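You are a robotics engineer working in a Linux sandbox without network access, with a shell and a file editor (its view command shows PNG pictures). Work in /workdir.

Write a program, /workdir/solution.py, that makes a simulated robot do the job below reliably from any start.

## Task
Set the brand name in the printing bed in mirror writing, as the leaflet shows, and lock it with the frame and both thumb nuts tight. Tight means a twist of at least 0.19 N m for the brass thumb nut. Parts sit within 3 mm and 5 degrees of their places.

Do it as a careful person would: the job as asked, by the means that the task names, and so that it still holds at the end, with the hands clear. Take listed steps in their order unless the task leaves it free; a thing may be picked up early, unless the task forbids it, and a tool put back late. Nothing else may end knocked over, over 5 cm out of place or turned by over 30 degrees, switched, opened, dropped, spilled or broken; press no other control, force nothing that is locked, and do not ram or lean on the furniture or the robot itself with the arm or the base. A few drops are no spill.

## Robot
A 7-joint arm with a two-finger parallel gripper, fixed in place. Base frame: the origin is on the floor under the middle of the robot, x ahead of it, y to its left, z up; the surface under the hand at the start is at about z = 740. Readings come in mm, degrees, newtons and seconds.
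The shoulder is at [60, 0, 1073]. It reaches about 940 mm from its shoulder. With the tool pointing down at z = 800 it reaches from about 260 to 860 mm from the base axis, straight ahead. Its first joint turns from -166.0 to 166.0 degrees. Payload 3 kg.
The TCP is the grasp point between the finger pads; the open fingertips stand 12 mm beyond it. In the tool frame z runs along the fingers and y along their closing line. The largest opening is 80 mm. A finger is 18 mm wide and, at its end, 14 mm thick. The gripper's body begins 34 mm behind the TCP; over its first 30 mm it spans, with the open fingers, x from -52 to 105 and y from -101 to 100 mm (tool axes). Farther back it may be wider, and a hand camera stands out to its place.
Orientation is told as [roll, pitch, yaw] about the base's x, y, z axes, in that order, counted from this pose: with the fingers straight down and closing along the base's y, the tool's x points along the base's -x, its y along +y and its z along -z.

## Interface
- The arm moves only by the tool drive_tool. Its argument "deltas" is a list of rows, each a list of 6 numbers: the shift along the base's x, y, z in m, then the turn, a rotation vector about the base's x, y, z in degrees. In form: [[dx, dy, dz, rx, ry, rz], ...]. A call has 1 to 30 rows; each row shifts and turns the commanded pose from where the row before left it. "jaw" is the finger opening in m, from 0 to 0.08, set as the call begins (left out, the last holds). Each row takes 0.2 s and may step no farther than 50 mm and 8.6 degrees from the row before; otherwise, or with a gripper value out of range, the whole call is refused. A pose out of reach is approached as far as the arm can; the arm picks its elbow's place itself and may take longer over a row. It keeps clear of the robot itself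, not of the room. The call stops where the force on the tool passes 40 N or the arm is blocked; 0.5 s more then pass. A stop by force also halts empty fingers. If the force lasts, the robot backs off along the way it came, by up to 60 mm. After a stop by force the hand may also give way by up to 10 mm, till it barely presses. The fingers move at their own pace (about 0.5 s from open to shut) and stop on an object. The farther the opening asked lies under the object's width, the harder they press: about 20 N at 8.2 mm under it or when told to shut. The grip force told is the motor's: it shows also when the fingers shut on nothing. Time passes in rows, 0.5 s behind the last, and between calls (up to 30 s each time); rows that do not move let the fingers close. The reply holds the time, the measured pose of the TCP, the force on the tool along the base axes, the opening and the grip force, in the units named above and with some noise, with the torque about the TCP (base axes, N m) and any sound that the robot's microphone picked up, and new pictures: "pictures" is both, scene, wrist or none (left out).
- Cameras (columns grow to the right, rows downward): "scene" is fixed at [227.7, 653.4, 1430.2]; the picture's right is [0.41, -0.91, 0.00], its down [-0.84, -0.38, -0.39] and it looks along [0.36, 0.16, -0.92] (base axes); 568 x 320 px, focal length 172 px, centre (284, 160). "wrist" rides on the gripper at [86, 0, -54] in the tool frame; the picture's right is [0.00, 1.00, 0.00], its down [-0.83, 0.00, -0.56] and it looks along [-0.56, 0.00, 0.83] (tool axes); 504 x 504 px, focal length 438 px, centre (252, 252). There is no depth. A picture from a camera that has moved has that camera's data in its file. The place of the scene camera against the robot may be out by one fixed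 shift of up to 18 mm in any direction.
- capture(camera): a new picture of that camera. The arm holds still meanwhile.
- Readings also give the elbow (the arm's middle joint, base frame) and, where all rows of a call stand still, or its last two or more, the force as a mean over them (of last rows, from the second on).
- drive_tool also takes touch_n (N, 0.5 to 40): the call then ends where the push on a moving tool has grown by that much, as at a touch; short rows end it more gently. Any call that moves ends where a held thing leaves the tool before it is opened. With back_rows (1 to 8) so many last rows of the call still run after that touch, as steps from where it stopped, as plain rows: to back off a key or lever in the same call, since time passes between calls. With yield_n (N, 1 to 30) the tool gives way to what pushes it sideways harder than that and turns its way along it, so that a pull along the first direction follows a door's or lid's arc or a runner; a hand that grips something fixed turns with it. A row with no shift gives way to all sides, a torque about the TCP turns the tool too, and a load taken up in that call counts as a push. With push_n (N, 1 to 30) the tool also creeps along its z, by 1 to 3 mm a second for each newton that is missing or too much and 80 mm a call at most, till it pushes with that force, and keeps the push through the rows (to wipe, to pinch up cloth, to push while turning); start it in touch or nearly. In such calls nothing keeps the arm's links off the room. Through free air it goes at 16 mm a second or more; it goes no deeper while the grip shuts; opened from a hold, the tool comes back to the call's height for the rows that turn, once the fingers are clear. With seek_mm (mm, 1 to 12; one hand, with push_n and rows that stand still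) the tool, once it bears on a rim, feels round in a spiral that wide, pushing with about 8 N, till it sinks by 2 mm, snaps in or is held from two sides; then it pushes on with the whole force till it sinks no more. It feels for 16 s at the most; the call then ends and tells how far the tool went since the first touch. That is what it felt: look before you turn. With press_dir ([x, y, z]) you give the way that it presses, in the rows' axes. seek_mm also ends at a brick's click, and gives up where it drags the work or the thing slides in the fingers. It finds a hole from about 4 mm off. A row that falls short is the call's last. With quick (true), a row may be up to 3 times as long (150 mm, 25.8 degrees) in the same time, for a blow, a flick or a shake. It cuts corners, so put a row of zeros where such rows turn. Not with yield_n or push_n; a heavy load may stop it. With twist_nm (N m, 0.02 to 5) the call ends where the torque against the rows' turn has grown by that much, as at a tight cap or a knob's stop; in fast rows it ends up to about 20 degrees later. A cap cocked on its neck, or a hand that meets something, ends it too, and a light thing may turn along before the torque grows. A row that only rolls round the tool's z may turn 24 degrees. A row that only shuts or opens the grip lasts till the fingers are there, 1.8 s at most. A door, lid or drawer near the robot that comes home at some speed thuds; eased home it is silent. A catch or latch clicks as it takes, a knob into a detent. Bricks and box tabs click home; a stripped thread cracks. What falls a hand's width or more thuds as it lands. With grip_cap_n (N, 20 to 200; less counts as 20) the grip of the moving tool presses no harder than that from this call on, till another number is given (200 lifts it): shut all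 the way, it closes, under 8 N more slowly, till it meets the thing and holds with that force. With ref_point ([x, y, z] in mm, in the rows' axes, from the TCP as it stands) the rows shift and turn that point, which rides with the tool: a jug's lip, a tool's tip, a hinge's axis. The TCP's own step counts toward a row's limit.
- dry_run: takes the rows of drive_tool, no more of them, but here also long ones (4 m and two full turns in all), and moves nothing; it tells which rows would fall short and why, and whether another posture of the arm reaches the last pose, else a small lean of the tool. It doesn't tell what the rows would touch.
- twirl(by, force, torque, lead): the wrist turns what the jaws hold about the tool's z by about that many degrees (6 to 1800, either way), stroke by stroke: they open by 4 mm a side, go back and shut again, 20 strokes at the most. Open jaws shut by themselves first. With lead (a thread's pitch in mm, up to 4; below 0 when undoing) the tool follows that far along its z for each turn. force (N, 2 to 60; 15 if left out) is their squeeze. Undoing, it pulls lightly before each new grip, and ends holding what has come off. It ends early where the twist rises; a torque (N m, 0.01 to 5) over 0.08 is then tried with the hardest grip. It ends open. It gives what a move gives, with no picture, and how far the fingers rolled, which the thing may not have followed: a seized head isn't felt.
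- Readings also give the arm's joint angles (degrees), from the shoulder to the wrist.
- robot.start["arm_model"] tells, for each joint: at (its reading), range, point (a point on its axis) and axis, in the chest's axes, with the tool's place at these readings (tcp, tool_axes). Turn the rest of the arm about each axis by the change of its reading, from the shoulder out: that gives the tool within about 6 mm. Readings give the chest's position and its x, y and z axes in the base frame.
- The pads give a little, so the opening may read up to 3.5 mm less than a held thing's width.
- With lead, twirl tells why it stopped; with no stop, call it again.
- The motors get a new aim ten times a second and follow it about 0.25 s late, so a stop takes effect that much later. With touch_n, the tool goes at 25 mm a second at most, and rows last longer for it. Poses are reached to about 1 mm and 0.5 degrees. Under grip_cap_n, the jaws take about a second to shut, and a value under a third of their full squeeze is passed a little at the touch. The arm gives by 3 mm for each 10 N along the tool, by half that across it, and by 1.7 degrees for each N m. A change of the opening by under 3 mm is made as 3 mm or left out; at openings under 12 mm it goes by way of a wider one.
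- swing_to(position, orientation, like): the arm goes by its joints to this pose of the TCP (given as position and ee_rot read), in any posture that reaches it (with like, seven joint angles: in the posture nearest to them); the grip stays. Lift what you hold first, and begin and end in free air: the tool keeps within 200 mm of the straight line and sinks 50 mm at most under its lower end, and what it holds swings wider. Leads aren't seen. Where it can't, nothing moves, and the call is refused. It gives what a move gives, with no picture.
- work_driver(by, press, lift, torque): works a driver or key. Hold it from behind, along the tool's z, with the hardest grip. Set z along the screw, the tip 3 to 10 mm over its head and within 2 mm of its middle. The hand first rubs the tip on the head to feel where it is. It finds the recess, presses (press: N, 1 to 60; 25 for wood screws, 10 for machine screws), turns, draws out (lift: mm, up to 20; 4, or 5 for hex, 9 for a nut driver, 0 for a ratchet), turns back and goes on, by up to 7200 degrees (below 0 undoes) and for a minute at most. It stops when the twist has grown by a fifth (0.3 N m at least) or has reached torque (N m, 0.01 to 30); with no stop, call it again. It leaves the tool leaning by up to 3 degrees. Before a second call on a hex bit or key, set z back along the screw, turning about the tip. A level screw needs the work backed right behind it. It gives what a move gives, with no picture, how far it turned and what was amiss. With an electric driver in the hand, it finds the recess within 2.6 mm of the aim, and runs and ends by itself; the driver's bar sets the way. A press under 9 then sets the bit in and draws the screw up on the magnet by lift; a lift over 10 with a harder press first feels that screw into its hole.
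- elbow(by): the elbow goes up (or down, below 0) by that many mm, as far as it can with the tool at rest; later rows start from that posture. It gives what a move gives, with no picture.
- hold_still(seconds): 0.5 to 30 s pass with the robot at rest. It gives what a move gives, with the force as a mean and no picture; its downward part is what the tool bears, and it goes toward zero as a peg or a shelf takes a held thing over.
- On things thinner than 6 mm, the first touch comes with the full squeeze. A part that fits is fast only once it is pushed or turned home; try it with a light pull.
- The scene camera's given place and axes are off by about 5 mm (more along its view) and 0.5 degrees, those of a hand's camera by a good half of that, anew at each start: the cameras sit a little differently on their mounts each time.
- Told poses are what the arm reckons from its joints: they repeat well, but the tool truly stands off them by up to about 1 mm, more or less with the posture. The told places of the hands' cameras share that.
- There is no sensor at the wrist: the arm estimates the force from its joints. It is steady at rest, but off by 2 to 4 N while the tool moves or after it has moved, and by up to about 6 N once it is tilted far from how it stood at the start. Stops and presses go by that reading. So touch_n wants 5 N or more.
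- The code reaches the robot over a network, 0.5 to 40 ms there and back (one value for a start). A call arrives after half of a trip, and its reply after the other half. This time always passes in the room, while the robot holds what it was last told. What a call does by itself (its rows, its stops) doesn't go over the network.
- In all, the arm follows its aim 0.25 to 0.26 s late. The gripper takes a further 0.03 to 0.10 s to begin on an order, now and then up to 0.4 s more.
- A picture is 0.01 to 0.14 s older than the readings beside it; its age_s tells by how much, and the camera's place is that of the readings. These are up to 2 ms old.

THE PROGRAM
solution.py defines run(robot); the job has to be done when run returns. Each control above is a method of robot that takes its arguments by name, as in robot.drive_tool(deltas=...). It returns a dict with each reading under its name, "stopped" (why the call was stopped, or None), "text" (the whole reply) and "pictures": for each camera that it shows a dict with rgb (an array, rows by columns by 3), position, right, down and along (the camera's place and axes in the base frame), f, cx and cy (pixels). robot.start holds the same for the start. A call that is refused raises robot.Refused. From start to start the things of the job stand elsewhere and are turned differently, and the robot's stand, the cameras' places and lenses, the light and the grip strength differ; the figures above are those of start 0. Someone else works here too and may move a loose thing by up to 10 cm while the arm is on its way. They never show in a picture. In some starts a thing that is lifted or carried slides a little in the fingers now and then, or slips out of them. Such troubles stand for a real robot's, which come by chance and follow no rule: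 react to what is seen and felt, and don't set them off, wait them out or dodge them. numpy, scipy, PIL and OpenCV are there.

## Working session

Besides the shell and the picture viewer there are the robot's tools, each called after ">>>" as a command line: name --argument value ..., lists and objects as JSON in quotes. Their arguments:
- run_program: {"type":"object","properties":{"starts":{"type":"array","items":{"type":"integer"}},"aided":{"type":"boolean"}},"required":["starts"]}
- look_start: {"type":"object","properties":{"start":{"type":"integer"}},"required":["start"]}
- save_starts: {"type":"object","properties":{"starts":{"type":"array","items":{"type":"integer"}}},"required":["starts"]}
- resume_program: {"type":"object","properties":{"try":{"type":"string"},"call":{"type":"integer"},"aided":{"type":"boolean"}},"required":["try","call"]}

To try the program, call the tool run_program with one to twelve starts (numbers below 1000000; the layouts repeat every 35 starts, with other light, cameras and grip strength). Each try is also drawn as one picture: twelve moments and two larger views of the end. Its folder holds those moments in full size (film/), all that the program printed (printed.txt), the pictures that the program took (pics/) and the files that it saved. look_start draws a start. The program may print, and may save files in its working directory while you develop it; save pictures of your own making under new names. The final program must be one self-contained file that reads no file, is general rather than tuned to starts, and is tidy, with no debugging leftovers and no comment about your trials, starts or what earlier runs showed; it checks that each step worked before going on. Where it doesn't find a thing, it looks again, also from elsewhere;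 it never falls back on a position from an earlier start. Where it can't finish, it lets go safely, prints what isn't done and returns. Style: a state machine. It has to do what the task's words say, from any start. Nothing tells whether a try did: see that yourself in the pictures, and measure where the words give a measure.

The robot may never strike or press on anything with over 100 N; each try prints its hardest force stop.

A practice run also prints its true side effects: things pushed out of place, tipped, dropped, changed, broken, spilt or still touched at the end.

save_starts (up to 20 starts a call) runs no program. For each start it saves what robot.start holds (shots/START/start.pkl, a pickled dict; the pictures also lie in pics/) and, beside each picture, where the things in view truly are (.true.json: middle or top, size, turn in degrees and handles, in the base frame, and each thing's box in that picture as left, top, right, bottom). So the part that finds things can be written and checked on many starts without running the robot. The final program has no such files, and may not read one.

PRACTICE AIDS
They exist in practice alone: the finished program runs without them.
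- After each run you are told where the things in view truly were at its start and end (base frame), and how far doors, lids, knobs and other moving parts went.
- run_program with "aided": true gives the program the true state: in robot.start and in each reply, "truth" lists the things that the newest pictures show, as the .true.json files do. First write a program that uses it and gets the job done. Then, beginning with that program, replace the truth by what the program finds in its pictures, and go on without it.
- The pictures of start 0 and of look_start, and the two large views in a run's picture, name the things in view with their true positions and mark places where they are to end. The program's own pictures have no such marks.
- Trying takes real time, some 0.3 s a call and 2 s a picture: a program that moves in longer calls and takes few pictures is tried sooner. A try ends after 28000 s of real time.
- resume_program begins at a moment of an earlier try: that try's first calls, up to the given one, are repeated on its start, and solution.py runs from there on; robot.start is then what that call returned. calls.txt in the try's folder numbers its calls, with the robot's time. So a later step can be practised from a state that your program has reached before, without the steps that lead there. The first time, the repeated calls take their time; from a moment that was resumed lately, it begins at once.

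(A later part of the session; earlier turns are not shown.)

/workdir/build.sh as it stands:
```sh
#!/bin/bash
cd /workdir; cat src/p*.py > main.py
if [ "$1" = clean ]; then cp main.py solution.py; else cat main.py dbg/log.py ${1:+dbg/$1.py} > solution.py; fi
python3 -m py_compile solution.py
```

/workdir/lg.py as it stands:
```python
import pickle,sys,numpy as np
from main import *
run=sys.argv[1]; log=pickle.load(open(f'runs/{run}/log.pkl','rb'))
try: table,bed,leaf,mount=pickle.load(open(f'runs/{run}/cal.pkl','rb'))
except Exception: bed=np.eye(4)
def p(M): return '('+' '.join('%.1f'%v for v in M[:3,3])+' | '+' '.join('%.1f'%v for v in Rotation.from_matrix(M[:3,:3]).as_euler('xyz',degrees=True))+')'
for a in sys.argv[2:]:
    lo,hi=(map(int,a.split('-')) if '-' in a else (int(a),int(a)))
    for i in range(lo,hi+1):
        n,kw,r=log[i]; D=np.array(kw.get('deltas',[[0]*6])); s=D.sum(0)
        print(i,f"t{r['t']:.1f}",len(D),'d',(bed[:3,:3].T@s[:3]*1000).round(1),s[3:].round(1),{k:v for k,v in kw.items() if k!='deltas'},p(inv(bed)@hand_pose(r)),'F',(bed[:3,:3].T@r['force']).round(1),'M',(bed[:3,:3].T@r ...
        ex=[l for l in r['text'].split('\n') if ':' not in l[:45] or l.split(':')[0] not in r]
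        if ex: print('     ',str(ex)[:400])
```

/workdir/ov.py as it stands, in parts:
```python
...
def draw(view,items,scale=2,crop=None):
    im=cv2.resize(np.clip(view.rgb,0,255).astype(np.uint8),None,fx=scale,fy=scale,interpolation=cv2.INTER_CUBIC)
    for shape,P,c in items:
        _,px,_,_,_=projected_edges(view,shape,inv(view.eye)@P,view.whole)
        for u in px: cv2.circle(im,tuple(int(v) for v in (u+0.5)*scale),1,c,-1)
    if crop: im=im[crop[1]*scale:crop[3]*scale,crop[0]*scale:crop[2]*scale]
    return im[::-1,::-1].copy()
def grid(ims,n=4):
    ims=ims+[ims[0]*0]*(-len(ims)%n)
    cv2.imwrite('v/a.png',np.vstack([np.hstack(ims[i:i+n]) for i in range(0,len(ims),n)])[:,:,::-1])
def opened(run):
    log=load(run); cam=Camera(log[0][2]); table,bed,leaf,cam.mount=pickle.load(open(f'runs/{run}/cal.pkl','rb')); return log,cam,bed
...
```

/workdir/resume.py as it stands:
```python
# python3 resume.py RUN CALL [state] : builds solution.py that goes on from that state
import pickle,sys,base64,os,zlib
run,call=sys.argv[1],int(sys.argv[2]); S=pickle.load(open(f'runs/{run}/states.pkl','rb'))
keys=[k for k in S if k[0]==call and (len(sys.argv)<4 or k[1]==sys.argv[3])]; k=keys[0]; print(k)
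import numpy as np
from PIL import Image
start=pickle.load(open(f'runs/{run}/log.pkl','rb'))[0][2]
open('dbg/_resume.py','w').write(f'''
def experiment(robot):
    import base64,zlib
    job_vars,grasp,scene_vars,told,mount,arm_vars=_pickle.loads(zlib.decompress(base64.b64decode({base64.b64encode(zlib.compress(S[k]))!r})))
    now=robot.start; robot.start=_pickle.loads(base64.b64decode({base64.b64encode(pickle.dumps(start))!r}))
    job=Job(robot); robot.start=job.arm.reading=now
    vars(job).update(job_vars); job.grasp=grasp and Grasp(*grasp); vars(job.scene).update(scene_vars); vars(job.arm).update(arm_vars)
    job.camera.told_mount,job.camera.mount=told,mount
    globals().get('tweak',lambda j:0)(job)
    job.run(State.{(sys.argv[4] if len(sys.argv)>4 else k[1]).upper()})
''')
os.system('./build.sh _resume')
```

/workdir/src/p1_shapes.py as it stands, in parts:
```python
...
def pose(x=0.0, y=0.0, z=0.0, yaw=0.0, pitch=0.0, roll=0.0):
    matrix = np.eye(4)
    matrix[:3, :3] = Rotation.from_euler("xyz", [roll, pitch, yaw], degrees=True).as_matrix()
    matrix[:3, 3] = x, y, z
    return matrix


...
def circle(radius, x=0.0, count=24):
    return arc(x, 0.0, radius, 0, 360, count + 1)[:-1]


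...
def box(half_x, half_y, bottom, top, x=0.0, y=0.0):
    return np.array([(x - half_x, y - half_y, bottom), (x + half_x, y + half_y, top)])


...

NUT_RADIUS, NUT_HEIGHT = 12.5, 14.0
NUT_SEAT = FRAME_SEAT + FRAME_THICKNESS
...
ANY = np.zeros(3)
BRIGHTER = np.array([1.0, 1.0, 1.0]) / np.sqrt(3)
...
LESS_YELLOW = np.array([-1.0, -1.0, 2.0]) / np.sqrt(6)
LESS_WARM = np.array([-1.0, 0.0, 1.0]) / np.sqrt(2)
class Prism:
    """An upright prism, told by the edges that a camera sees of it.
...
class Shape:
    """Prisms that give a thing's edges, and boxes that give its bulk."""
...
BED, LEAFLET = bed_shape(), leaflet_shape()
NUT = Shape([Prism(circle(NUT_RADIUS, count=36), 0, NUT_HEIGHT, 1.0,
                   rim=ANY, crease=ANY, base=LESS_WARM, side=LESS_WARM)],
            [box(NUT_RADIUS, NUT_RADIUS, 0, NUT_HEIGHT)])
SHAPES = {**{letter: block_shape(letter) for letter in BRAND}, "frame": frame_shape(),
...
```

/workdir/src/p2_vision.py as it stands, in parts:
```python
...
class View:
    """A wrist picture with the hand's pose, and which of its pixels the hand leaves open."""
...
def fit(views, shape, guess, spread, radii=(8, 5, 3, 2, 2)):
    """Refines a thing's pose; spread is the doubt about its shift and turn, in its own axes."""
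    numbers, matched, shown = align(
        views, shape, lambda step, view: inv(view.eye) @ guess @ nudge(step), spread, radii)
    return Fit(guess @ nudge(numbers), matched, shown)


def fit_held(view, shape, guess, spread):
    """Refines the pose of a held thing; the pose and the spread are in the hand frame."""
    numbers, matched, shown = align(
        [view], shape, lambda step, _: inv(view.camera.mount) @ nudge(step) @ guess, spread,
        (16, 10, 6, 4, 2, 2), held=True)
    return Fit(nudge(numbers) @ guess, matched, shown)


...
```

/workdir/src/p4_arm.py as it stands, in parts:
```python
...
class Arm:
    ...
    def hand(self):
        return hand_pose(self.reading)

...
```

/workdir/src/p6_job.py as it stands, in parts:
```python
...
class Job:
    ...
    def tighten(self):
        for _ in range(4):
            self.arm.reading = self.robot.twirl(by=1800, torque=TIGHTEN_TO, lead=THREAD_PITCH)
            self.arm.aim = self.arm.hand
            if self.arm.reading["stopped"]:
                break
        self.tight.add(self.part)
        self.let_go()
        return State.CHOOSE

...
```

View /workdir/v/a.png

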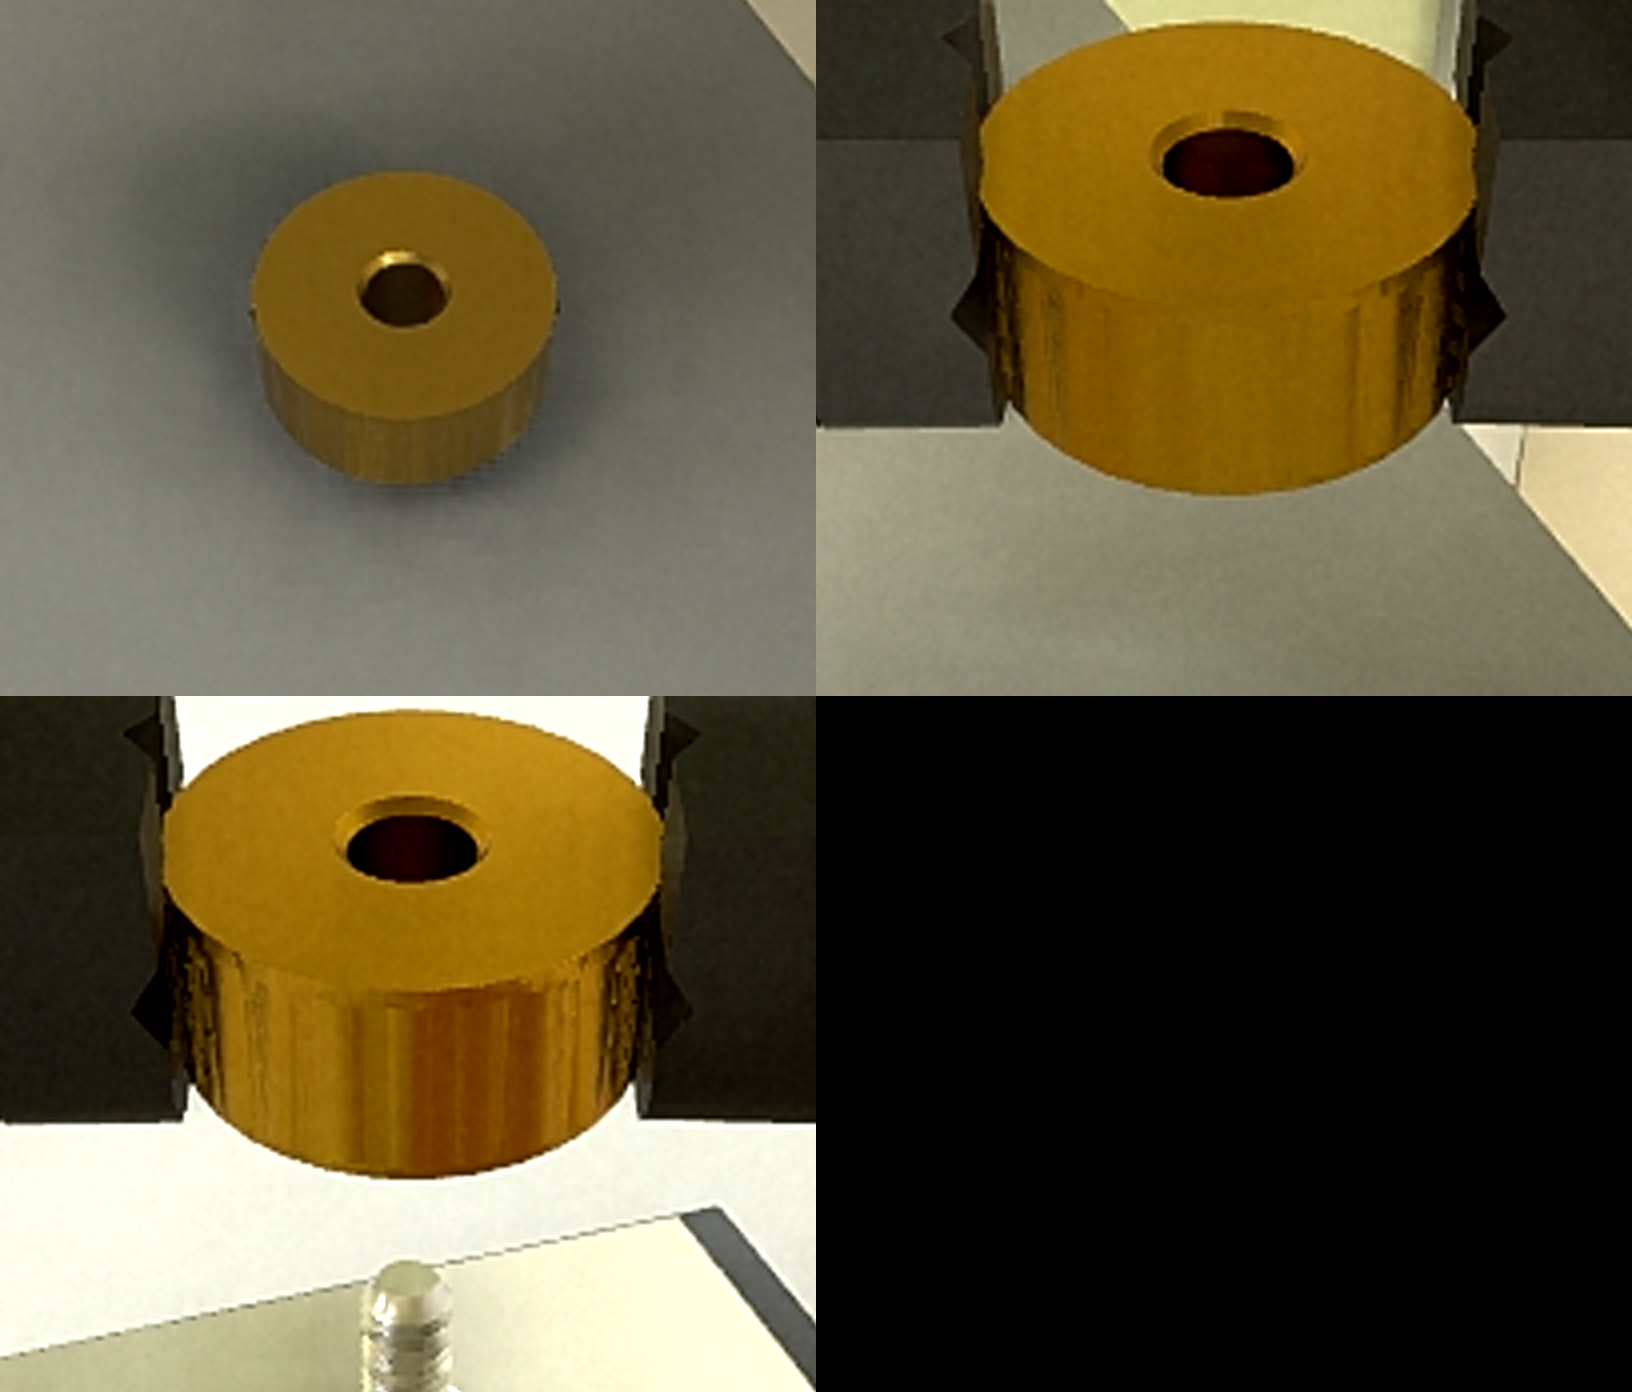

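```bash
cd /workdir; cat > t_nut.py <<'E'
from ov import *
log,cam,bed=opened('014_start11')
def p(M): return '('+' '.join('%.1f'%v for v in M[:3,3])+' | '+' '.join('%.1f'%v for v in Rotation.from_matrix(M[:3,:3]).as_euler('xyz',degrees=True))+')'
for crease in (ANY,None):
  N=Shape([Prism(circle(NUT_RADIUS, count=36), 0, NUT_HEIGHT, 1.0, rim=LESS_YELLOW, crease=crease, base=LESS_YELLOW),
         Prism(circle(3.3, count=16)[::-1], 0, NUT_HEIGHT-0.65, 0.5, rim=-BRIGHTER, crease=-BRIGHTER)],NUT.boxes)
  ims=[]
  for i in (174,175,190,191):
    v=View(log[i][2],cam)
    for g in (pose(0,0,-13.4),pose(2,0,-15),pose(-2,0,-12,0,5)):
      f=fit_held(v,N,g,(3,0.5,3,1,5,0)); print(i,p(f.pose),'%.2f %.2f'%f[1:])
    ims.append(draw(v,[(N,v.hand@f.pose,(0,255,255))],4,(150,330,354,504)))
  for i,xy in ((169,(301.7,108.6)),(170,(301.7,108.6)),(185,(35.3,-96.4)),(186,(35.3,-96.4))):
    v=View(log[i][2],cam)
    for sh in (NUT,N):
      f=fit([v],sh,bed@pose(*xy),(2,2,.1,0,0,0)); print(i,p(inv(bed)@f.pose),'%.2f'%f[1],end='  ')
    print()
  if crease is not None: grid(ims,2)
E
python3 t_nut.py
```

```text
174 (-0.5 0.2 -13.0 | 0.1 -0.0 -0.0) 0.59 1.00
174 (0.0 0.2 -13.2 | 0.1 -0.2 -0.0) 0.60 1.00
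174 (-0.8 0.2 -12.8 | 0.1 0.2 0.0) 0.59 1.00
175 (-0.5 0.2 -12.9 | 0.0 -0.1 -0.0) 0.63 1.00
175 (-0.0 0.2 -13.2 | 0.1 -0.3 -0.0) 0.65 1.00
175 (-0.8 0.2 -12.8 | 0.0 0.1 0.0) 0.63 1.00
190 (0.1 0.2 -12.8 | -0.1 -0.0 0.0) 0.68 1.00
190 (0.5 0.2 -13.0 | -0.1 -0.2 0.0) 0.68 1.00
190 (-0.1 0.2 -12.6 | -0.2 0.1 -0.0) 0.67 1.00
191 (0.2 0.2 -12.9 | -0.2 0.2 -0.0) 0.65 1.00
191 (0.6 0.2 -13.1 | -0.1 -0.0 0.0) 0.67 1.00
191 (-0.1 0.2 -12.7 | -0.2 0.3 -0.0) 0.65 1.00
169 (301.7 108.6 -0.0 | 0.0 0.0 0.0) 0.76  169 (301.6 108.6 -0.0 | 0.0 0.0 0.0) 0.78  
170 (302.1 109.2 0.0 | 0.0 0.0 0.0) 0.70  170 (302.1 109.1 0.0 | 0.0 0.0 0.0) 0.75  
185 (35.3 -96.4 0.0 | 0.0 0.0 0.0) 0.78  185 (35.4 -96.5 0.0 | 0.0 0.0 0.0) 0.78  
186 (35.3 -96.1 0.0 | 0.0 0.0 0.0) 0.69  186 (35.3 -96.1 0.0 | 0.0 0.0 0.0) 0.76  
174 (-0.0 0.2 -13.2 | 0.1 0.6 0.0) 0.64 1.00
174 (2.5 0.2 -14.5 | 0.1 -0.4 -0.0) 0.61 1.00
174 (-0.5 0.2 -12.9 | 0.1 0.9 0.0) 0.63 1.00
175 (0.1 0.2 -13.3 | 0.1 0.4 0.0) 0.63 1.00
175 (2.4 0.2 -14.5 | 0.1 -0.4 -0.0) 0.60 1.00
175 (-0.5 0.2 -12.9 | 0.1 0.8 0.0) 0.62 1.00
190 (0.6 0.2 -13.0 | -0.0 0.5 -0.0) 0.68 1.00
190 (2.0 0.2 -13.7 | -0.0 -0.0 0.0) 0.61 0.98
190 (0.3 0.2 -12.8 | -0.0 0.8 -0.0) 0.66 1.00
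191 (0.7 0.2 -13.1 | -0.1 0.8 -0.0) 0.67 1.00
191 (1.3 0.2 -13.4 | -0.1 0.7 -0.0) 0.69 1.00
191 (4.9 0.2 -14.7 | 0.0 6.7 0.0) 0.80 1.00
169 (301.7 108.6 -0.0 | 0.0 0.0 0.0) 0.76  169 (301.6 108.5 -0.0 | 0.0 0.0 0.0) 0.66  
170 (302.1 109.2 0.0 | 0.0 0.0 0.0) 0.70  170 (302.1 109.2 0.0 | 0.0 0.0 0.0) 0.67  
185 (35.3 -96.4 0.0 | 0.0 0.0 0.0) 0.78  185 (35.3 -96.4 -0.0 | 0.0 0.0 0.0) 0.67  
186 (35.3 -96.1 0.0 | 0.0 0.0 0.0) 0.69  186 (35.3 -96.0 0.0 | 0.0 0.0 0.0) 0.68  
```

View /workdir/v/a.png

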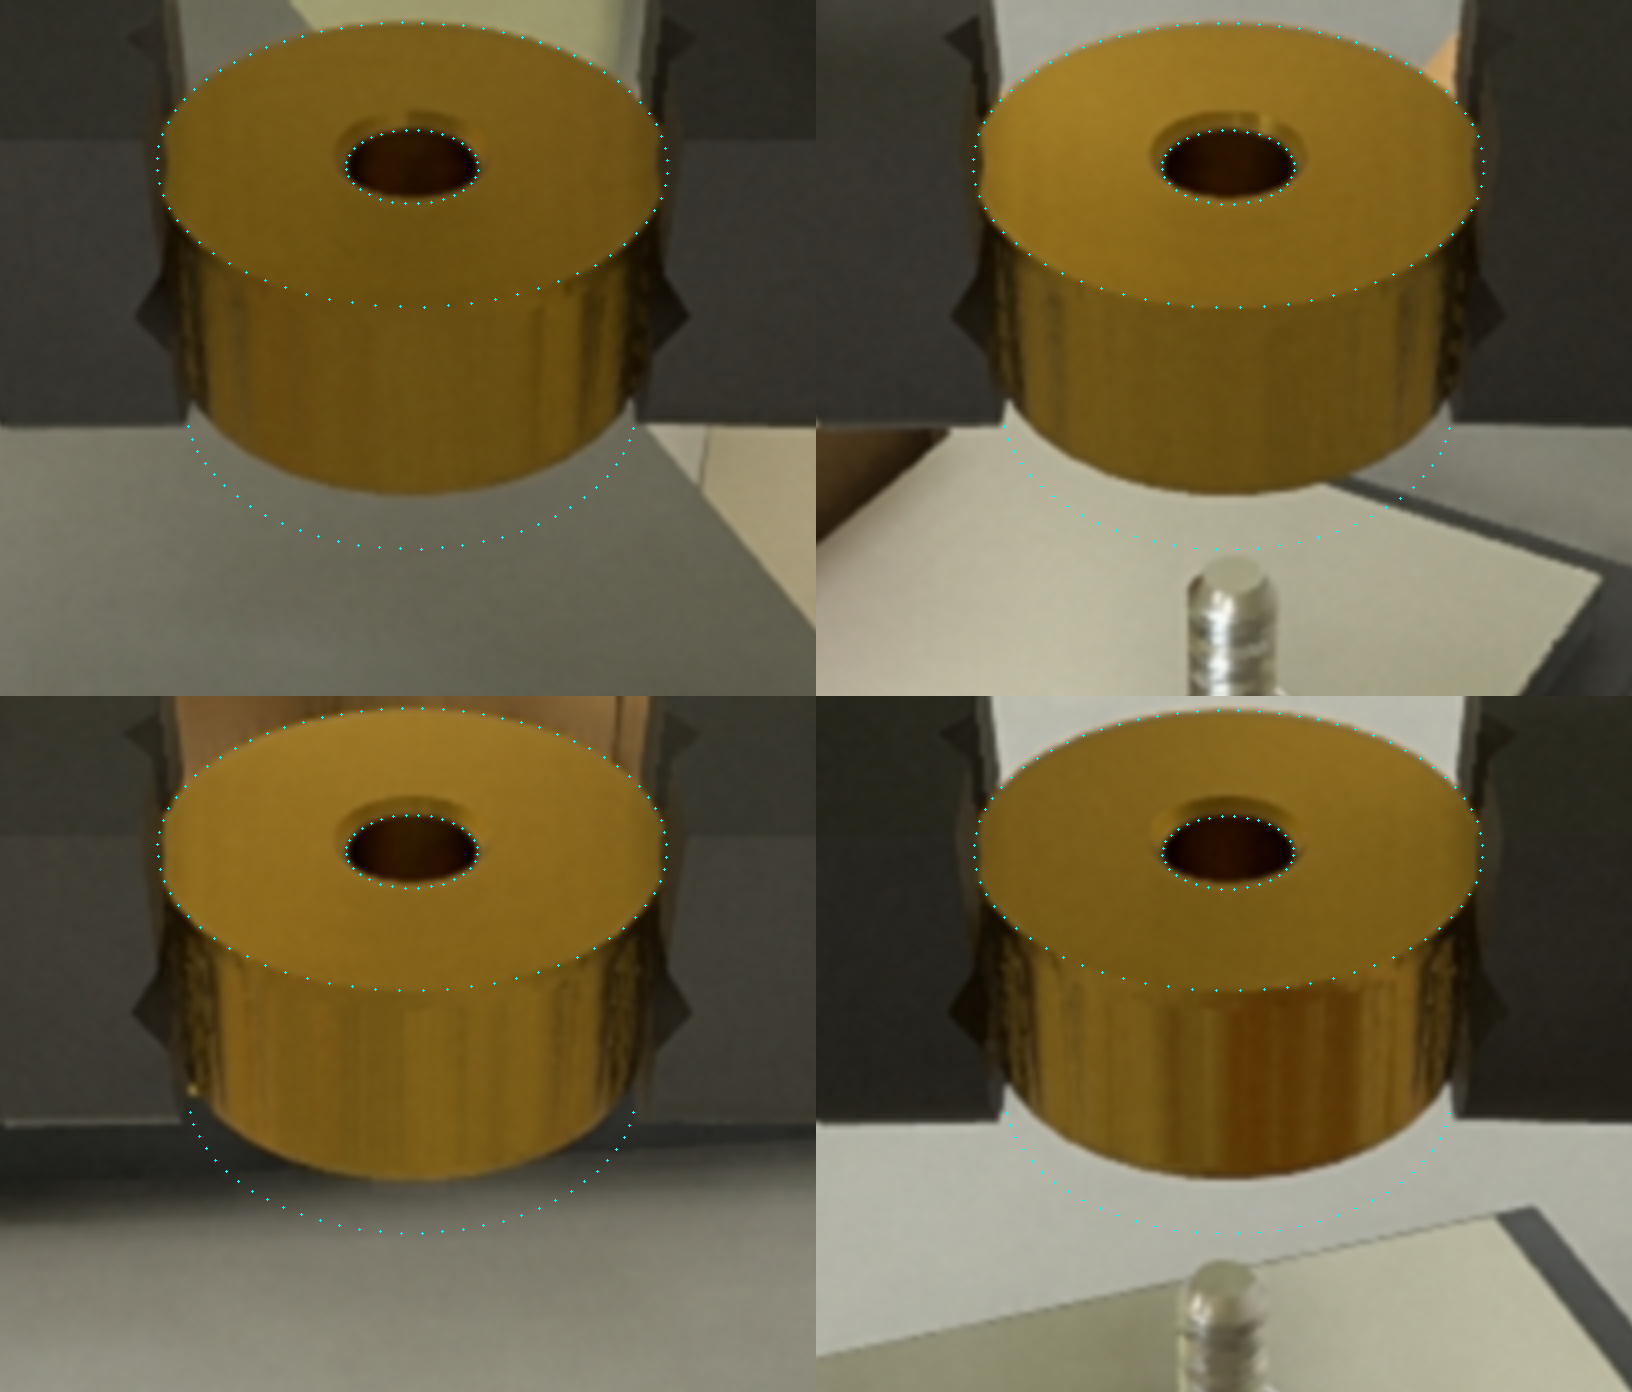

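```bash
cd /workdir; cat > t_nut.py <<'E'
from ov import *
log,cam,bed=opened('014_start11')
def p(M): return '('+' '.join('%.1f'%v for v in M[:3,3])+' | '+' '.join('%.1f'%v for v in Rotation.from_matrix(M[:3,:3]).as_euler('xyz',degrees=True))+')'
for under in (3,3.5,4,4.5):
  N=Shape([Prism(circle(NUT_RADIUS, count=36), under, NUT_HEIGHT, 1.0, rim=LESS_YELLOW, crease=ANY, base=LESS_YELLOW),
         Prism(circle(3.2, count=16)[::-1], 0, NUT_HEIGHT-0.5, 0.5, rim=-BRIGHTER, crease=-BRIGHTER)],NUT.boxes)
  ims=[]; print(under)
  for i in (174,175,190,191):
    v=View(log[i][2],cam)
    for g in (pose(0,0,-13.4),pose(2,0,-15),pose(-2,0,-12,0,5)):
      f=fit_held(v,N,g,(3,0.5,3,1,5,0)); print(i,p(f.pose),'%.2f'%f[1],end=' ')
    print()
    ims.append(draw(v,[(N,v.hand@f.pose,(0,255,255))],4,(150,330,354,504)))
  for i,xy in ((169,(301.7,108.6)),(170,(301.7,108.6)),(185,(35.3,-96.4)),(186,(35.3,-96.4))):
    v=View(log[i][2],cam)
    f=fit([v],N,bed@pose(*xy),(2,2,.1,0,0,0)); print(i,p(inv(bed)@f.pose),'%.2f'%f[1],end='  ')
  print()
E
python3 t_nut.py
```

```text
3
174 (1.1 0.3 -13.8 | 0.1 -0.6 -0.0) 0.81 174 (1.2 0.3 -13.9 | 0.1 -0.8 -0.0) 0.78 174 (0.9 0.3 -13.7 | 0.1 -0.5 0.0) 0.83 
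175 (1.2 0.2 -13.9 | 0.1 -0.8 -0.0) 0.85 175 (1.4 0.2 -14.0 | 0.1 -0.9 -0.0) 0.84 175 (1.0 0.2 -13.7 | 0.1 -0.7 0.0) 0.83 
190 (1.2 0.2 -13.3 | -0.1 -0.4 0.0) 0.94 190 (1.3 0.2 -13.4 | -0.1 -0.5 0.0) 0.94 190 (1.0 0.2 -13.2 | -0.1 -0.4 -0.0) 0.96 
191 (1.8 0.2 -13.7 | -0.1 -0.5 0.0) 0.83 191 (1.9 0.2 -13.8 | -0.1 -0.6 0.0) 0.85 191 (1.6 0.2 -13.6 | -0.1 -0.4 -0.0) 0.83 
169 (301.6 108.6 -0.0 | 0.0 0.0 0.0) 0.97  170 (302.1 109.2 0.0 | 0.0 0.0 0.0) 0.94  185 (35.4 -96.4 0.0 | 0.0 0.0 0.0) 0.94  186 (35.3 -96.0 -0.0 | 0.0 0.0 0.0) 0.96  
3.5
174 (-0.6 0.2 -12.9 | 0.1 -0.0 -0.0) 0.85 174 (-0.5 0.2 -13.0 | 0.1 -0.1 -0.0) 0.85 174 (-0.7 0.2 -12.9 | 0.1 0.1 0.0) 0.85 
175 (-0.4 0.2 -13.1 | 0.1 -0.1 -0.0) 0.90 175 (-0.3 0.2 -13.1 | 0.1 -0.2 -0.0) 0.90 175 (-0.5 0.2 -13.0 | 0.1 -0.1 0.0) 0.90 
190 (-0.3 0.2 -12.5 | -0.1 0.2 -0.0) 0.90 190 (-0.2 0.2 -12.6 | -0.1 0.1 -0.0) 0.90 190 (-0.4 0.2 -12.5 | -0.1 0.3 -0.0) 0.90 
191 (0.4 0.2 -13.0 | -0.2 0.1 -0.0) 0.92 191 (0.5 0.2 -13.1 | -0.2 0.0 -0.0) 0.93 191 (0.3 0.2 -12.9 | -0.2 0.2 -0.0) 0.92 
169 (301.6 108.6 -0.0 | 0.0 0.0 0.0) 0.97  170 (302.1 109.1 0.0 | 0.0 0.0 0.0) 0.95  185 (35.4 -96.4 0.0 | 0.0 0.0 0.0) 0.93  186 (35.3 -96.1 0.0 | 0.0 0.0 0.0) 0.96  
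4
174 (-1.4 0.2 -12.5 | 0.1 0.4 0.0) 0.78 174 (-1.2 0.2 -12.6 | 0.1 0.3 0.0) 0.74 174 (-1.7 0.2 -12.4 | 0.1 0.6 0.0) 0.76 
175 (-1.6 0.2 -12.4 | 0.0 0.4 0.0) 0.88 175 (-1.2 0.2 -12.6 | 0.0 0.2 0.0) 0.79 175 (-1.8 0.2 -12.3 | 0.0 0.6 0.0) 0.86 
190 (-0.7 0.2 -12.3 | -0.1 0.4 -0.0) 0.74 190 (-0.1 0.2 -12.6 | -0.1 0.1 -0.0) 0.74 190 (-1.7 0.2 -11.9 | -0.1 0.9 -0.0) 0.79 
191 (-0.7 0.2 -12.5 | -0.1 0.5 -0.0) 0.86 191 (-0.3 0.2 -12.6 | -0.2 0.4 -0.0) 0.81 191 (-1.0 0.2 -12.3 | -0.1 0.7 -0.0) 0.88 
169 (301.6 108.5 -0.0 | 0.0 0.0 0.0) 0.97  170 (302.0 109.1 0.0 | 0.0 0.0 0.0) 0.95  185 (35.4 -96.5 0.0 | 0.0 0.0 0.0) 0.92  186 (35.3 -96.1 0.0 | 0.0 0.0 0.0) 0.97  
4.5
174 (-0.9 0.2 -12.8 | 0.1 0.1 0.0) 0.68 174 (-0.5 0.2 -13.0 | 0.1 -0.1 -0.0) 0.66 174 (-1.3 0.2 -12.6 | 0.1 0.4 0.0) 0.67 
175 (-0.9 0.2 -12.8 | 0.0 0.1 0.0) 0.71 175 (-0.6 0.2 -13.0 | 0.1 -0.1 -0.0) 0.71 175 (-1.8 0.2 -12.3 | 0.0 0.6 0.0) 0.71 
190 (0.1 0.2 -12.7 | -0.1 0.0 -0.0) 0.76 190 (0.4 0.2 -12.9 | -0.1 -0.1 0.0) 0.76 190 (-0.2 0.2 -12.6 | -0.2 0.1 -0.0) 0.75 
191 (-0.1 0.2 -12.8 | -0.2 0.3 -0.0) 0.74 191 (0.3 0.2 -13.0 | -0.2 0.1 -0.0) 0.74 191 (-0.3 0.2 -12.6 | -0.2 0.4 -0.0) 0.72 
169 (301.6 108.5 -0.0 | 0.0 0.0 0.0) 0.99  170 (302.0 109.1 0.0 | 0.0 0.0 0.0) 0.79  185 (35.4 -96.5 0.0 | 0.0 0.0 0.0) 0.93  186 (35.3 -96.1 0.0 | 0.0 0.0 0.0) 0.85  
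```

```bash
cd /workdir; python3 - <<'E'
import re
s=open('src/p1_shapes.py').read()
s=s.replace('''NUT = Shape([Prism(circle(NUT_RADIUS, count=36), 0, NUT_HEIGHT, 1.0,
                   rim=ANY, crease=ANY, base=LESS_WARM, side=LESS_WARM)],
            [box(NUT_RADIUS, NUT_RADIUS, 0, NUT_HEIGHT)])''','''NUT = Shape([Prism(circle(NUT_RADIUS, count=36), NUT_COLLAR, NUT_HEIGHT, 1.0,
                   rim=LESS_YELLOW, crease=ANY, base=LESS_YELLOW),
             Prism(circle(NUT_BORE, count=16)[::-1], 0, NUT_HEIGHT - 0.5, 0.5,
                   rim=-BRIGHTER, crease=-BRIGHTER)],
            [box(NUT_RADIUS, NUT_RADIUS, 0, NUT_HEIGHT)])''')
s=s.replace("NUT_RADIUS, NUT_HEIGHT = 12.5, 14.0","NUT_RADIUS, NUT_BORE, NUT_COLLAR, NUT_HEIGHT = 12.5, 3.2, 3.4, 14.0")
open('src/p1_shapes.py','w').write(s)
s=open('src/p6_job.py').read()
s=s.replace('''            if self.arm.reading["stopped"]:
                break
        self.tight''','''            if self.arm.reading["stopped"]:
                break
        self.tight''')
open('src/p6_job.py','w').write(s)
E
grep -h "held" runs/012_start21/say.txt | head -40; python3 resume.py 014_start11 168 locate
```

```text
[31]     held (1.8 0.1 -27.7 | -0.0 0.5 179.7) change (-0.5 -0.1 0.2 | -0.0 0.7 0.1) m0.53 s0.66
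[32]     held (1.6 0.2 -27.5 | -0.2 0.5 179.8) change (0.2 -0.1 0.2 | -0.2 0.0 0.1) m0.61 s0.64
[45]     held (1.5 0.2 -27.5 | -0.1 0.9 179.8) change (-0.3 0.0 -0.0 | 0.2 0.9 -0.2) m0.69 s0.69
[46]     held (1.4 0.2 -27.5 | -0.1 0.9 179.7) change (0.1 -0.0 0.0 | 0.0 -0.0 -0.1) m0.69 s0.69
[70]     held (0.6 -0.3 -27.3 | 1.0 1.1 179.4) change (-1.1 -1.7 0.6 | 1.0 0.8 -0.6) m0.69 s0.67
[71]     held (0.3 -0.1 -27.2 | 0.8 0.8 179.4) change (0.3 -0.2 0.1 | -0.2 -0.2 0.0) m0.69 s0.67
[84]     held (-0.3 0.3 -27.7 | -0.1 0.7 180.0) change (-0.8 0.4 -0.5 | -0.1 0.4 0.2) m0.59 s0.59
[85]     held (-0.0 0.3 -28.2 | 0.0 0.2 -180.0) change (-0.3 0.1 -0.5 | 0.1 -0.5 0.1) m0.57 s0.59
[98]     held (-4.6 0.7 -26.7 | 0.1 -2.9 0.3) change (-0.8 -0.0 1.8 | -0.2 -2.7 0.2) m0.90 s0.63
[99]     held (-4.7 0.6 -26.7 | 0.1 -2.9 0.4) change (-0.1 -0.1 0.0 | 0.0 -0.0 0.1) m0.90 s0.63
[112]     held (-0.4 0.2 -27.6 | -0.0 1.6 -180.0) change (-0.4 -0.3 0.4 | 0.1 1.1 -0.0) m0.78 s0.66
[113]     held (0.0 0.2 -30.2 | -0.0 2.2 -179.9) change (-0.4 0.0 -2.6 | 0.0 0.6 0.1) m0.77 s0.69
[126]     held (0.2 0.2 -28.4 | -0.1 0.7 -179.5) change (-0.3 1.0 0.1 | 0.0 0.7 0.6) m0.83 s0.71
[127]     held (0.3 0.1 -28.5 | 0.1 0.8 -179.6) change (-0.1 0.1 -0.1 | 0.1 0.1 -0.0) m0.78 s0.71
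[143]     held (2.9 0.0 -27.7 | -0.5 -1.5 -0.1) change (0.5 0.2 0.3 | -0.3 -1.5 0.0) m0.79 s0.60
[144]     held (2.8 0.0 -27.6 | -0.4 -1.5 -0.1) change (-0.1 0.0 0.1 | 0.0 -0.0 0.1) m0.74 s0.60
[154]     held (-1.4 -0.2 -29.5 | 0.4 0.1 180.0) change (-0.8 -0.6 -0.8 | 0.1 0.1 -0.2) m0.81 s0.64
[155]     held (-1.3 -0.2 -29.8 | 0.2 -0.0 -179.7) change (-0.1 -0.0 -0.2 | -0.2 -0.1 0.3) m0.66 s0.64
[168]     held (15.9 0.1 -10.4 | -0.4 -0.1 0.1) change (-0.8 0.5 0.2 | -0.0 -0.2 -0.1) m0.82 s0.46
[169]     held (15.9 0.2 -10.6 | -0.9 -0.0 0.1) change (0.0 0.1 -0.2 | -0.5 0.1 0.0) m0.87 s0.46
(168, 'locate')
```

>>> resume_program --try "014_start11" --call 168 --aided true

```text
start 11: the program ran to its end; ended at 732 s after 31 calls; force stops 0; side effects: none; picture: runs/015_start11/film.png
truly, at the start (base frame, mm): letter m block middle [270.0, 395.0, 756.0], turned 151.0 degrees; letter a block middle [184.0, 545.0, 756.0], turned -120.0 degrees; letter r block middle [377.0, 276.0, 756.0], turned -115.0 degrees; letter l block middle [604.0, 373.0, 756.0], turned 142.0 degrees; letter i block middle [662.0, 475.0, 756.0], turned -136.0 degrees; letter c block middle [168.0, 478.0, 756.0], turned 68.0 degrees; letter o block middle [494.0, 193.0, 756.0], turned 144.0 degrees; letter t block middle [97.0, 565.0, 756.0], turned 85.0 degrees; locking frame middle [456.0, 553.0, 756.0], turned -39.0 degrees; brass thumb nut middle [351.0, 372.0, 747.0], turned 99.0 degrees; brass thumb nut middle [685.0, 329.0, 747.0], turned -122.0 degrees; printing bed middle [394.0, 465.0, 759.0], turned -45.0 degrees; frame rest middle [456.0, 553.0, 747.0], turned -39.0 degrees
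truly, at the end (base frame, mm): letter m block middle [448.0, 412.0, 768.0], turned -45.0 degrees; letter a block middle [428.0, 431.0, 768.0], turned -45.0 degrees; letter r block middle [410.0, 448.0, 768.0], turned -45.0 degrees; letter l block middle [395.0, 464.0, 768.0], turned -45.0 degrees; letter i block middle [383.0, 475.0, 768.0], turned -45.0 degrees; letter c block middle [371.0, 488.0, 768.0], turned -45.0 degrees; letter o block middle [355.0, 504.0, 768.0], turned -45.0 degrees; letter t block middle [339.0, 521.0, 768.0], turned -45.0 degrees; locking frame middle [394.0, 464.0, 764.0], turned -45.0 degrees; brass thumb nut middle [302.0, 557.0, 774.0], turned 153.0 degrees; brass thumb nut middle [486.0, 373.0, 774.0], turned -73.0 degrees; printing bed middle [394.0, 465.0, 759.0], turned -45.0 degrees; frame rest middle [456.0, 554.0, 747.0], turned -39.0 degrees; leaflet middle [644.0, 722.0, 873.0], turned -48.0 degrees
truly, parts that move: light switch rocker turns from -7 (shut) to 7 (open) degrees: 7 at the start, 7 to 7 on the way, 7 at the end
real 601 cpu 2 calls 32
```

```bash
cd /workdir; sed 's/joint angles.*chest axes[^/]*//' runs/015_start11/say.txt; python3 lg.py 015_start11 1-31 | cut -c1-220
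```

```text
[0] LOCATE first nut t=339
[1]     grasp (0.0 0.0 14.0 | 0.0 0.0 20.0) (25.0, 0, True) at (301.7 108.8 -0.0 | 0.0 0.0 45.0)
[1] PICK first nut t=344
[6]     held (0.1 0.2 -12.9 | 0.1 -0.1 -20.0) change (0.3 0.2 0.3 | 0.1 -0.1 -0.0) m0.87 s1.00
[6]     width 23.8 force 38.8 [1.0, 0.0, -1.4]
[6] SET first nut t=353
[7]     held (0.3 0.2 -13.0 | 0.0 -0.3 -20.0) change (0.2 -0.0 -0.1 | -0.1 -0.2 -0.0) m0.93 s1.00
[7]     bed change (-0.2 0.1 0.0 | 0.0 0.0 0.1)
[10]     stop: stopped in row 4: the force on the tool changed by as much as was asked; the commanded pose now lies on the ro [486.5, 374.3, 786.4] [0.5, 0.0, -0.2] 23.8 []
[10]     short -5.2
[10] TIGHTEN first nut t=360
[11]     twirl {'by': 1800, 'torque': 0.32, 'lead': 1.0} t: 421.9 / position: [487.0, 373.3, 784.1] / ee_rot: [-0.7, -0.3, -96.0] / force: [2.1, 0.5, -0.6] / mean force: [1.88, 0.56, -0.44] / moment: [-0.07, 0.25, -0.04] / grip_width: 38.0 / grip_force: 0.1 / / fingers rolled: 1090.0 / strokes: 7
[12]     twirl {'by': 1800, 'torque': 0.32, 'lead': 1.0} t: 481.8 / position: [486.7, 373.7, 782.9] / ee_rot: [-0.9, 0.1, -96.5] / force: [2.1, 0.5, -1.3] / mean force: [1.89, 0.39, -1.01] / moment: [0.09, 0.27, 0.08] / grip_width: 37.7 / grip_force: 0.0 / / fingers rolled: 900.0 / strokes: 6
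[13]     twirl {'by': 1800, 'torque': 0.32, 'lead': 1.0} t: 549.6 / position: [485.7, 372.8, 783.5] / ee_rot: [0.5, 0.8, 58.1] / force: [1.5, 0.1, -0.9] / mean force: [1.53, 0.09, -0.84] / moment: [-0.07, 0.21, 0.06] / grip_width: 37.7 / grip_force: 0.1 / / fingers rolled: 562.0 / strokes: 8 / stopped: the twist at the wrist rose to the torque asked for
[15] LOCATE second nut t=552
[16]     grasp (0.0 0.0 14.0 | 0.0 0.0 40.0) (25.0, 0, True) at (34.7 -96.2 0.0 | 0.0 0.0 45.0)
[16] PICK second nut t=554
[21]     held (-0.3 0.2 -13.7 | 0.0 0.1 -40.0) change (0.5 0.2 0.6 | 0.1 -0.1 -0.0) m0.91 s1.00
[21]     width 24.1 force 39.5 [1.5, 0.3, -0.8]
[21] SET second nut t=564
[22]     held (0.4 0.2 -14.1 | 0.1 -0.1 -40.0) change (0.6 -0.0 -0.4 | -0.1 -0.1 -0.0) m0.90 s1.00
[22]     bed change (0.0 0.1 0.0 | 0.0 0.0 -0.1)
[25]     stop: stopped in row 4: the force on the tool changed by as much as was asked; the commanded pose now lies on the ro [302.2, 557.8, 787.5] [0.3, 0.7, -0.1] 24.1 []
[25]     short -5.2
[25] TIGHTEN second nut t=571
[26]     twirl {'by': 1800, 'torque': 0.32, 'lead': 1.0} t: 632.5 / position: [302.3, 557.8, 785.6] / ee_rot: [-0.6, 0.7, -65.6] / force: [1.6, 0.1, -1.3] / mean force: [1.64, -0.04, -1.16] / moment: [0.04, 0.21, -0.01] / grip_width: 38.6 / grip_force: 0.0 / / fingers rolled: 1080.0 / strokes: 7
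[27]     twirl {'by': 1800, 'torque': 0.32, 'lead': 1.0} t: 692.1 / position: [301.7, 557.7, 784.7] / ee_rot: [-0.5, 0.9, -66.5] / force: [0.8, 0.9, -2.1] / mean force: [0.89, 0.89, -2.48] / moment: [-0.03, 0.17, 0.02] / grip_width: 38.3 / grip_force: 0.0 / / fingers rolled: 900.0 / strokes: 6
[28]     twirl {'by': 1800, 'torque': 0.32, 'lead': 1.0} t: 727.2 / position: [302.5, 557.2, 785.0] / ee_rot: [0.6, 0.2, 47.0] / force: [0.7, -0.5, -3.2] / mean force: [0.7, -0.55, -3.19] / moment: [0.16, 0.16, -0.08] / grip_width: 37.7 / grip_force: 0.1 / / fingers rolled: 242.0 / strokes: 4 / stopped: the twist at the wrist rose to the torque asked for
[30] INSPECT second nut t=729
[31] WITHDRAW second nut t=732
1 t343.5 20 d [278.2  81.8 110.1] [  -8.7    1.  -106.9] {'jaw': 0.08, 'pictures': 'wrist'} (293.1 83.1 213.7 | 0.1 9.9 72.8) F [ 0.9  1.3 -0.3] M [-0.23  0.14  0.16] w 79.5  
2 t346.2 9 d [   8.3   26.  -129.8] [ 4.  -9.1 -7.8] {'jaw': 0.037, 'pictures': 'wrist'} (301.8 109.6 83.2 | 0.3 0.2 65.1) F [ 0.6  1.6 -0.7] M [-0.16  0.24  0.02] w 37.4  
3 t347.0 1 d [ 0.2 -0.  -9.6] [-0.1 -0.1 -0. ] {} (301.8 109.9 73.5 | -0.1 -0.0 65.1) F [1.1 1.4 0.5] M [-0.2   0.21  0.13] w 37.4  
4 t350.5 15 d [  0.1  -0.4 -59.8] [ 0.  0. -0.] {'touch_n': 7.0} (301.8 109.5 13.3 | -0.2 0.0 65.1) F [-0.3  1.4 -2. ] M [-0.05  0.04  0.2 ] w 37.4  
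5 t351.4 1 d [0. 0. 0.] [0. 0. 0.] {'jaw': 0.0} (301.8 109.5 13.2 | -0.2 0.0 65.1) F [-0.4  1.4 -2. ] M [-0.06  0.01  0.19] w 23.8  
6 t352.9 5 d [ 0.  0. 57.] [ 0. -0.  0.] {'pictures': 'wrist'} (301.4 109.5 70.3 | -0.2 0.0 65.1) F [ 0.7  0.7 -1.4] M [-0.04  0.16 -0.06] w 23.8  
7 t356.5 15 d [-171.4 -109.3   -3.5] [-0.   0.1 74.9] {'pictures': 'wrist'} (130.1 -0.2 67.1 | 0.1 -0.1 140.0) F [-0.1  1.  -1. ] M [-0.01  0.04  0.01] w 23.8  
8 t357.8 4 d [  0.    0.5 -13. ] [-0.3  0.   0.2] {'touch_n': 7.0} (130.4 -0.2 55.0 | 0.2 -0.1 140.0) F [ 0.8  0.7 -0.5] M [-0.13  0.21  0.17] w 23.8  
9 t358.6 1 d [-0.1  0.3 -0.5] [-0.2 -0.1  0.1] {} (130.1 0.5 54.1 | -0.2 0.3 140.0) F [ 0.6  0.7 -0.9] M [-0.11  0.21  0.04] w 23.8  
10 t359.9 5 d [  0.    0.  -16.6] [-0. -0. -0.] {'touch_n': 7.0} (129.8 0.5 45.8 | -0.2 0.3 140.1) F [ 0.4  0.4 -0.2] M [-0.16  0.16  0.15] w 23.8 STOP 
11 t421.9 1 d [0. 0. 0.] [0 0 0] {'by': 1800, 'torque': 0.32, 'lead': 1.0} (130.9 0.2 43.5 | -0.7 -0.3 -51.0) F [ 1.1  1.8 -0.6] M [-0.23  0.13 -0.04] w 38.0  
12 t481.8 1 d [0. 0. 0.] [0 0 0] {'by': 1800, 'torque': 0.32, 'lead': 1.0} (130.4 0.2 42.3 | -0.9 0.1 -51.5) F [ 1.1  1.8 -1.3] M [-0.13  0.25  0.08] w 37.7  
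13 t549.6 1 d [0. 0. 0.] [0 0 0] {'by': 1800, 'torque': 0.32, 'lead': 1.0} (130.3 -1.1 42.9 | 0.5 0.8 103.1) F [ 1.   1.1 -0.9] M [-0.2   0.1   0.06] w 37.7 STOP 
14 t550.3 1 d [0. 0. 0.] [0. 0. 0.] {'jaw': 0.037} (130.4 -1.0 42.9 | 0.5 0.8 103.1) F [ 1.   1.3 -0.8] M [-0.21  0.09  0.05] w 37.7  
15 t551.5 3 d [ 0.4  1.1 70. ] [-0. -0.  0.] {'pictures': 'wrist'} (130.7 -0.1 113.2 | 0.5 0.8 103.1) F [ 0.8  0.8 -1.3] M [0.02 0.22 0.03] w 37.7  
16 t554.2 10 d [ -92.5 -123.3  100.9] [-7.8  4.9 -6. ] {'jaw': 0.08, 'pictures': 'wrist'} (38.1 -123.5 214.0 | -0.1 10.1 97.0) F [ 0.4  1.8 -1.5] M [-0.11  0.16  0.1 ] w 80.0  
17 t557.0 9 d [  -3.4   27.1 -130. ] [  7.3  -6.9 -12. ] {'jaw': 0.037, 'pictures': 'wrist'} (34.8 -96.5 84.0 | 0.2 -0.0 85.0) F [ 1.4  1.8 -0.5] M [-0.14  0.17  0.15] w 37.1  
18 t557.7 1 d [  0.7  -0.  -10. ] [-0.1 -0.1  0. ] {} (35.3 -96.3 74.0 | 0.2 -0.0 85.0) F [0.7 1.8 0.2] M [-0.16  0.17  0.14] w 37.1  
19 t561.2 15 d [  0.1  -0.1 -60. ] [-0.1 -0.1  0. ] {'touch_n': 7.0} (35.7 -95.6 14.5 | -0.3 -0.1 84.9) F [ 1.1  1.1 -0.6] M [-0.05  0.22  0.08] w 37.1  
20 t562.1 1 d [0. 0. 0.] [0. 0. 0.] {'jaw': 0.0} (35.8 -95.7 14.3 | -0.3 -0.1 84.9) F [ 1.   1.1 -0.8] M [-0.04  0.2   0.08] w 24.1  
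21 t563.7 5 d [ 0.  0. 57.] [-0. -0. -0.] {'pictures': 'wrist'} (35.5 -96.5 70.7 | -0.3 -0.1 84.9) F [ 0.8  1.3 -0.8] M [-0.2   0.11  0.03] w 24.1  
22 t567.4 16 d [-165.8   96.4   -3.3] [-0.   0.2 75.1] {'pictures': 'wrist'} (-130.7 0.2 66.8 | -0.0 -0.1 159.9) F [ 1.3  0.3 -2.2] M [-0.07  0.16  0.08] w 24.1  
23 t568.8 4 d [  0.9   0.1 -12.1] [-0.2 -0.  -0. ] {'touch_n': 7.0} (-129.6 0.5 54.9 | -0.2 0.3 159.9) F [ 0.5  1.6 -1.1] M [-0.28  0.1   0.07] w 24.1  
24 t569.5 1 d [-0.  -0.1  0.1] [0.1 0.1 0. ] {} (-129.6 0.6 55.3 | -0.2 0.3 159.9) F [ 0.8  1.8 -1.3] M [-0.3   0.11  0.07] w 24.1  
25 t570.9 5 d [  0.    0.  -16.6] [ 0.  0. -0.] {'touch_n': 7.0} (-130.3 0.1 46.9 | -0.2 0.2 159.9) F [-0.3  0.7 -0.1] M [-0.28  0.15  0.17] w 24.1 STOP 
26 t632.5 1 d [0. 0. 0.] [0 0 0] {'by': 1800, 'torque': 0.32, 'lead': 1.0} (-130.2 0.2 45.0 | -0.6 0.7 -20.6) F [ 1.1  1.2 -1.3] M [-0.12  0.18 -0.01] w 38.6  
27 t692.1 1 d [0. 0. 0.] [0 0 0] {'by': 1800, 'torque': 0.32, 'lead': 1.0} (-130.6 -0.3 44.1 | -0.5 0.9 -21.5) F [-0.1  1.2 -2.1] M [-0.14  0.1   0.02] w 38.3  
28 t727.2 1 d [0. 0. 0.] [0 0 0] {'by': 1800, 'torque': 0.32, 'lead': 1.0} (-129.6 -0.1 44.4 | 0.6 0.2 92.0) F [ 0.8  0.1 -3.2] M [ 0.    0.23 -0.08] w 37.7 STOP 
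29 t727.9 1 d [0. 0. 0.] [0. 0. 0.] {'jaw': 0.037} (-129.6 -0.1 44.4 | 0.6 0.2 92.0) F [ 0.8  0.1 -3.3] M [-0.01  0.22 -0.07] w 37.7  
30 t729.0 3 d [ 0.7  0.3 70. ] [ 0. -0.  0.] {'pictures': 'wrist'} (-128.5 0.0 115.1 | 0.6 0.1 92.0) F [ 2.   1.4 -0.5] M [-0.08  0.28 -0.16] w 37.7  
31 t732.0 11 d [128.8  -1.8 157. ] [-14.7  13.4  -1.9] {'jaw': 0.08, 'pictures': 'wrist'} (0.5 -1.7 272.0 | 0.1 20.0 89.9) F [ 0.1  0.8 -1.6] M [-0.05  0.05  0.08] w 80.0  
```

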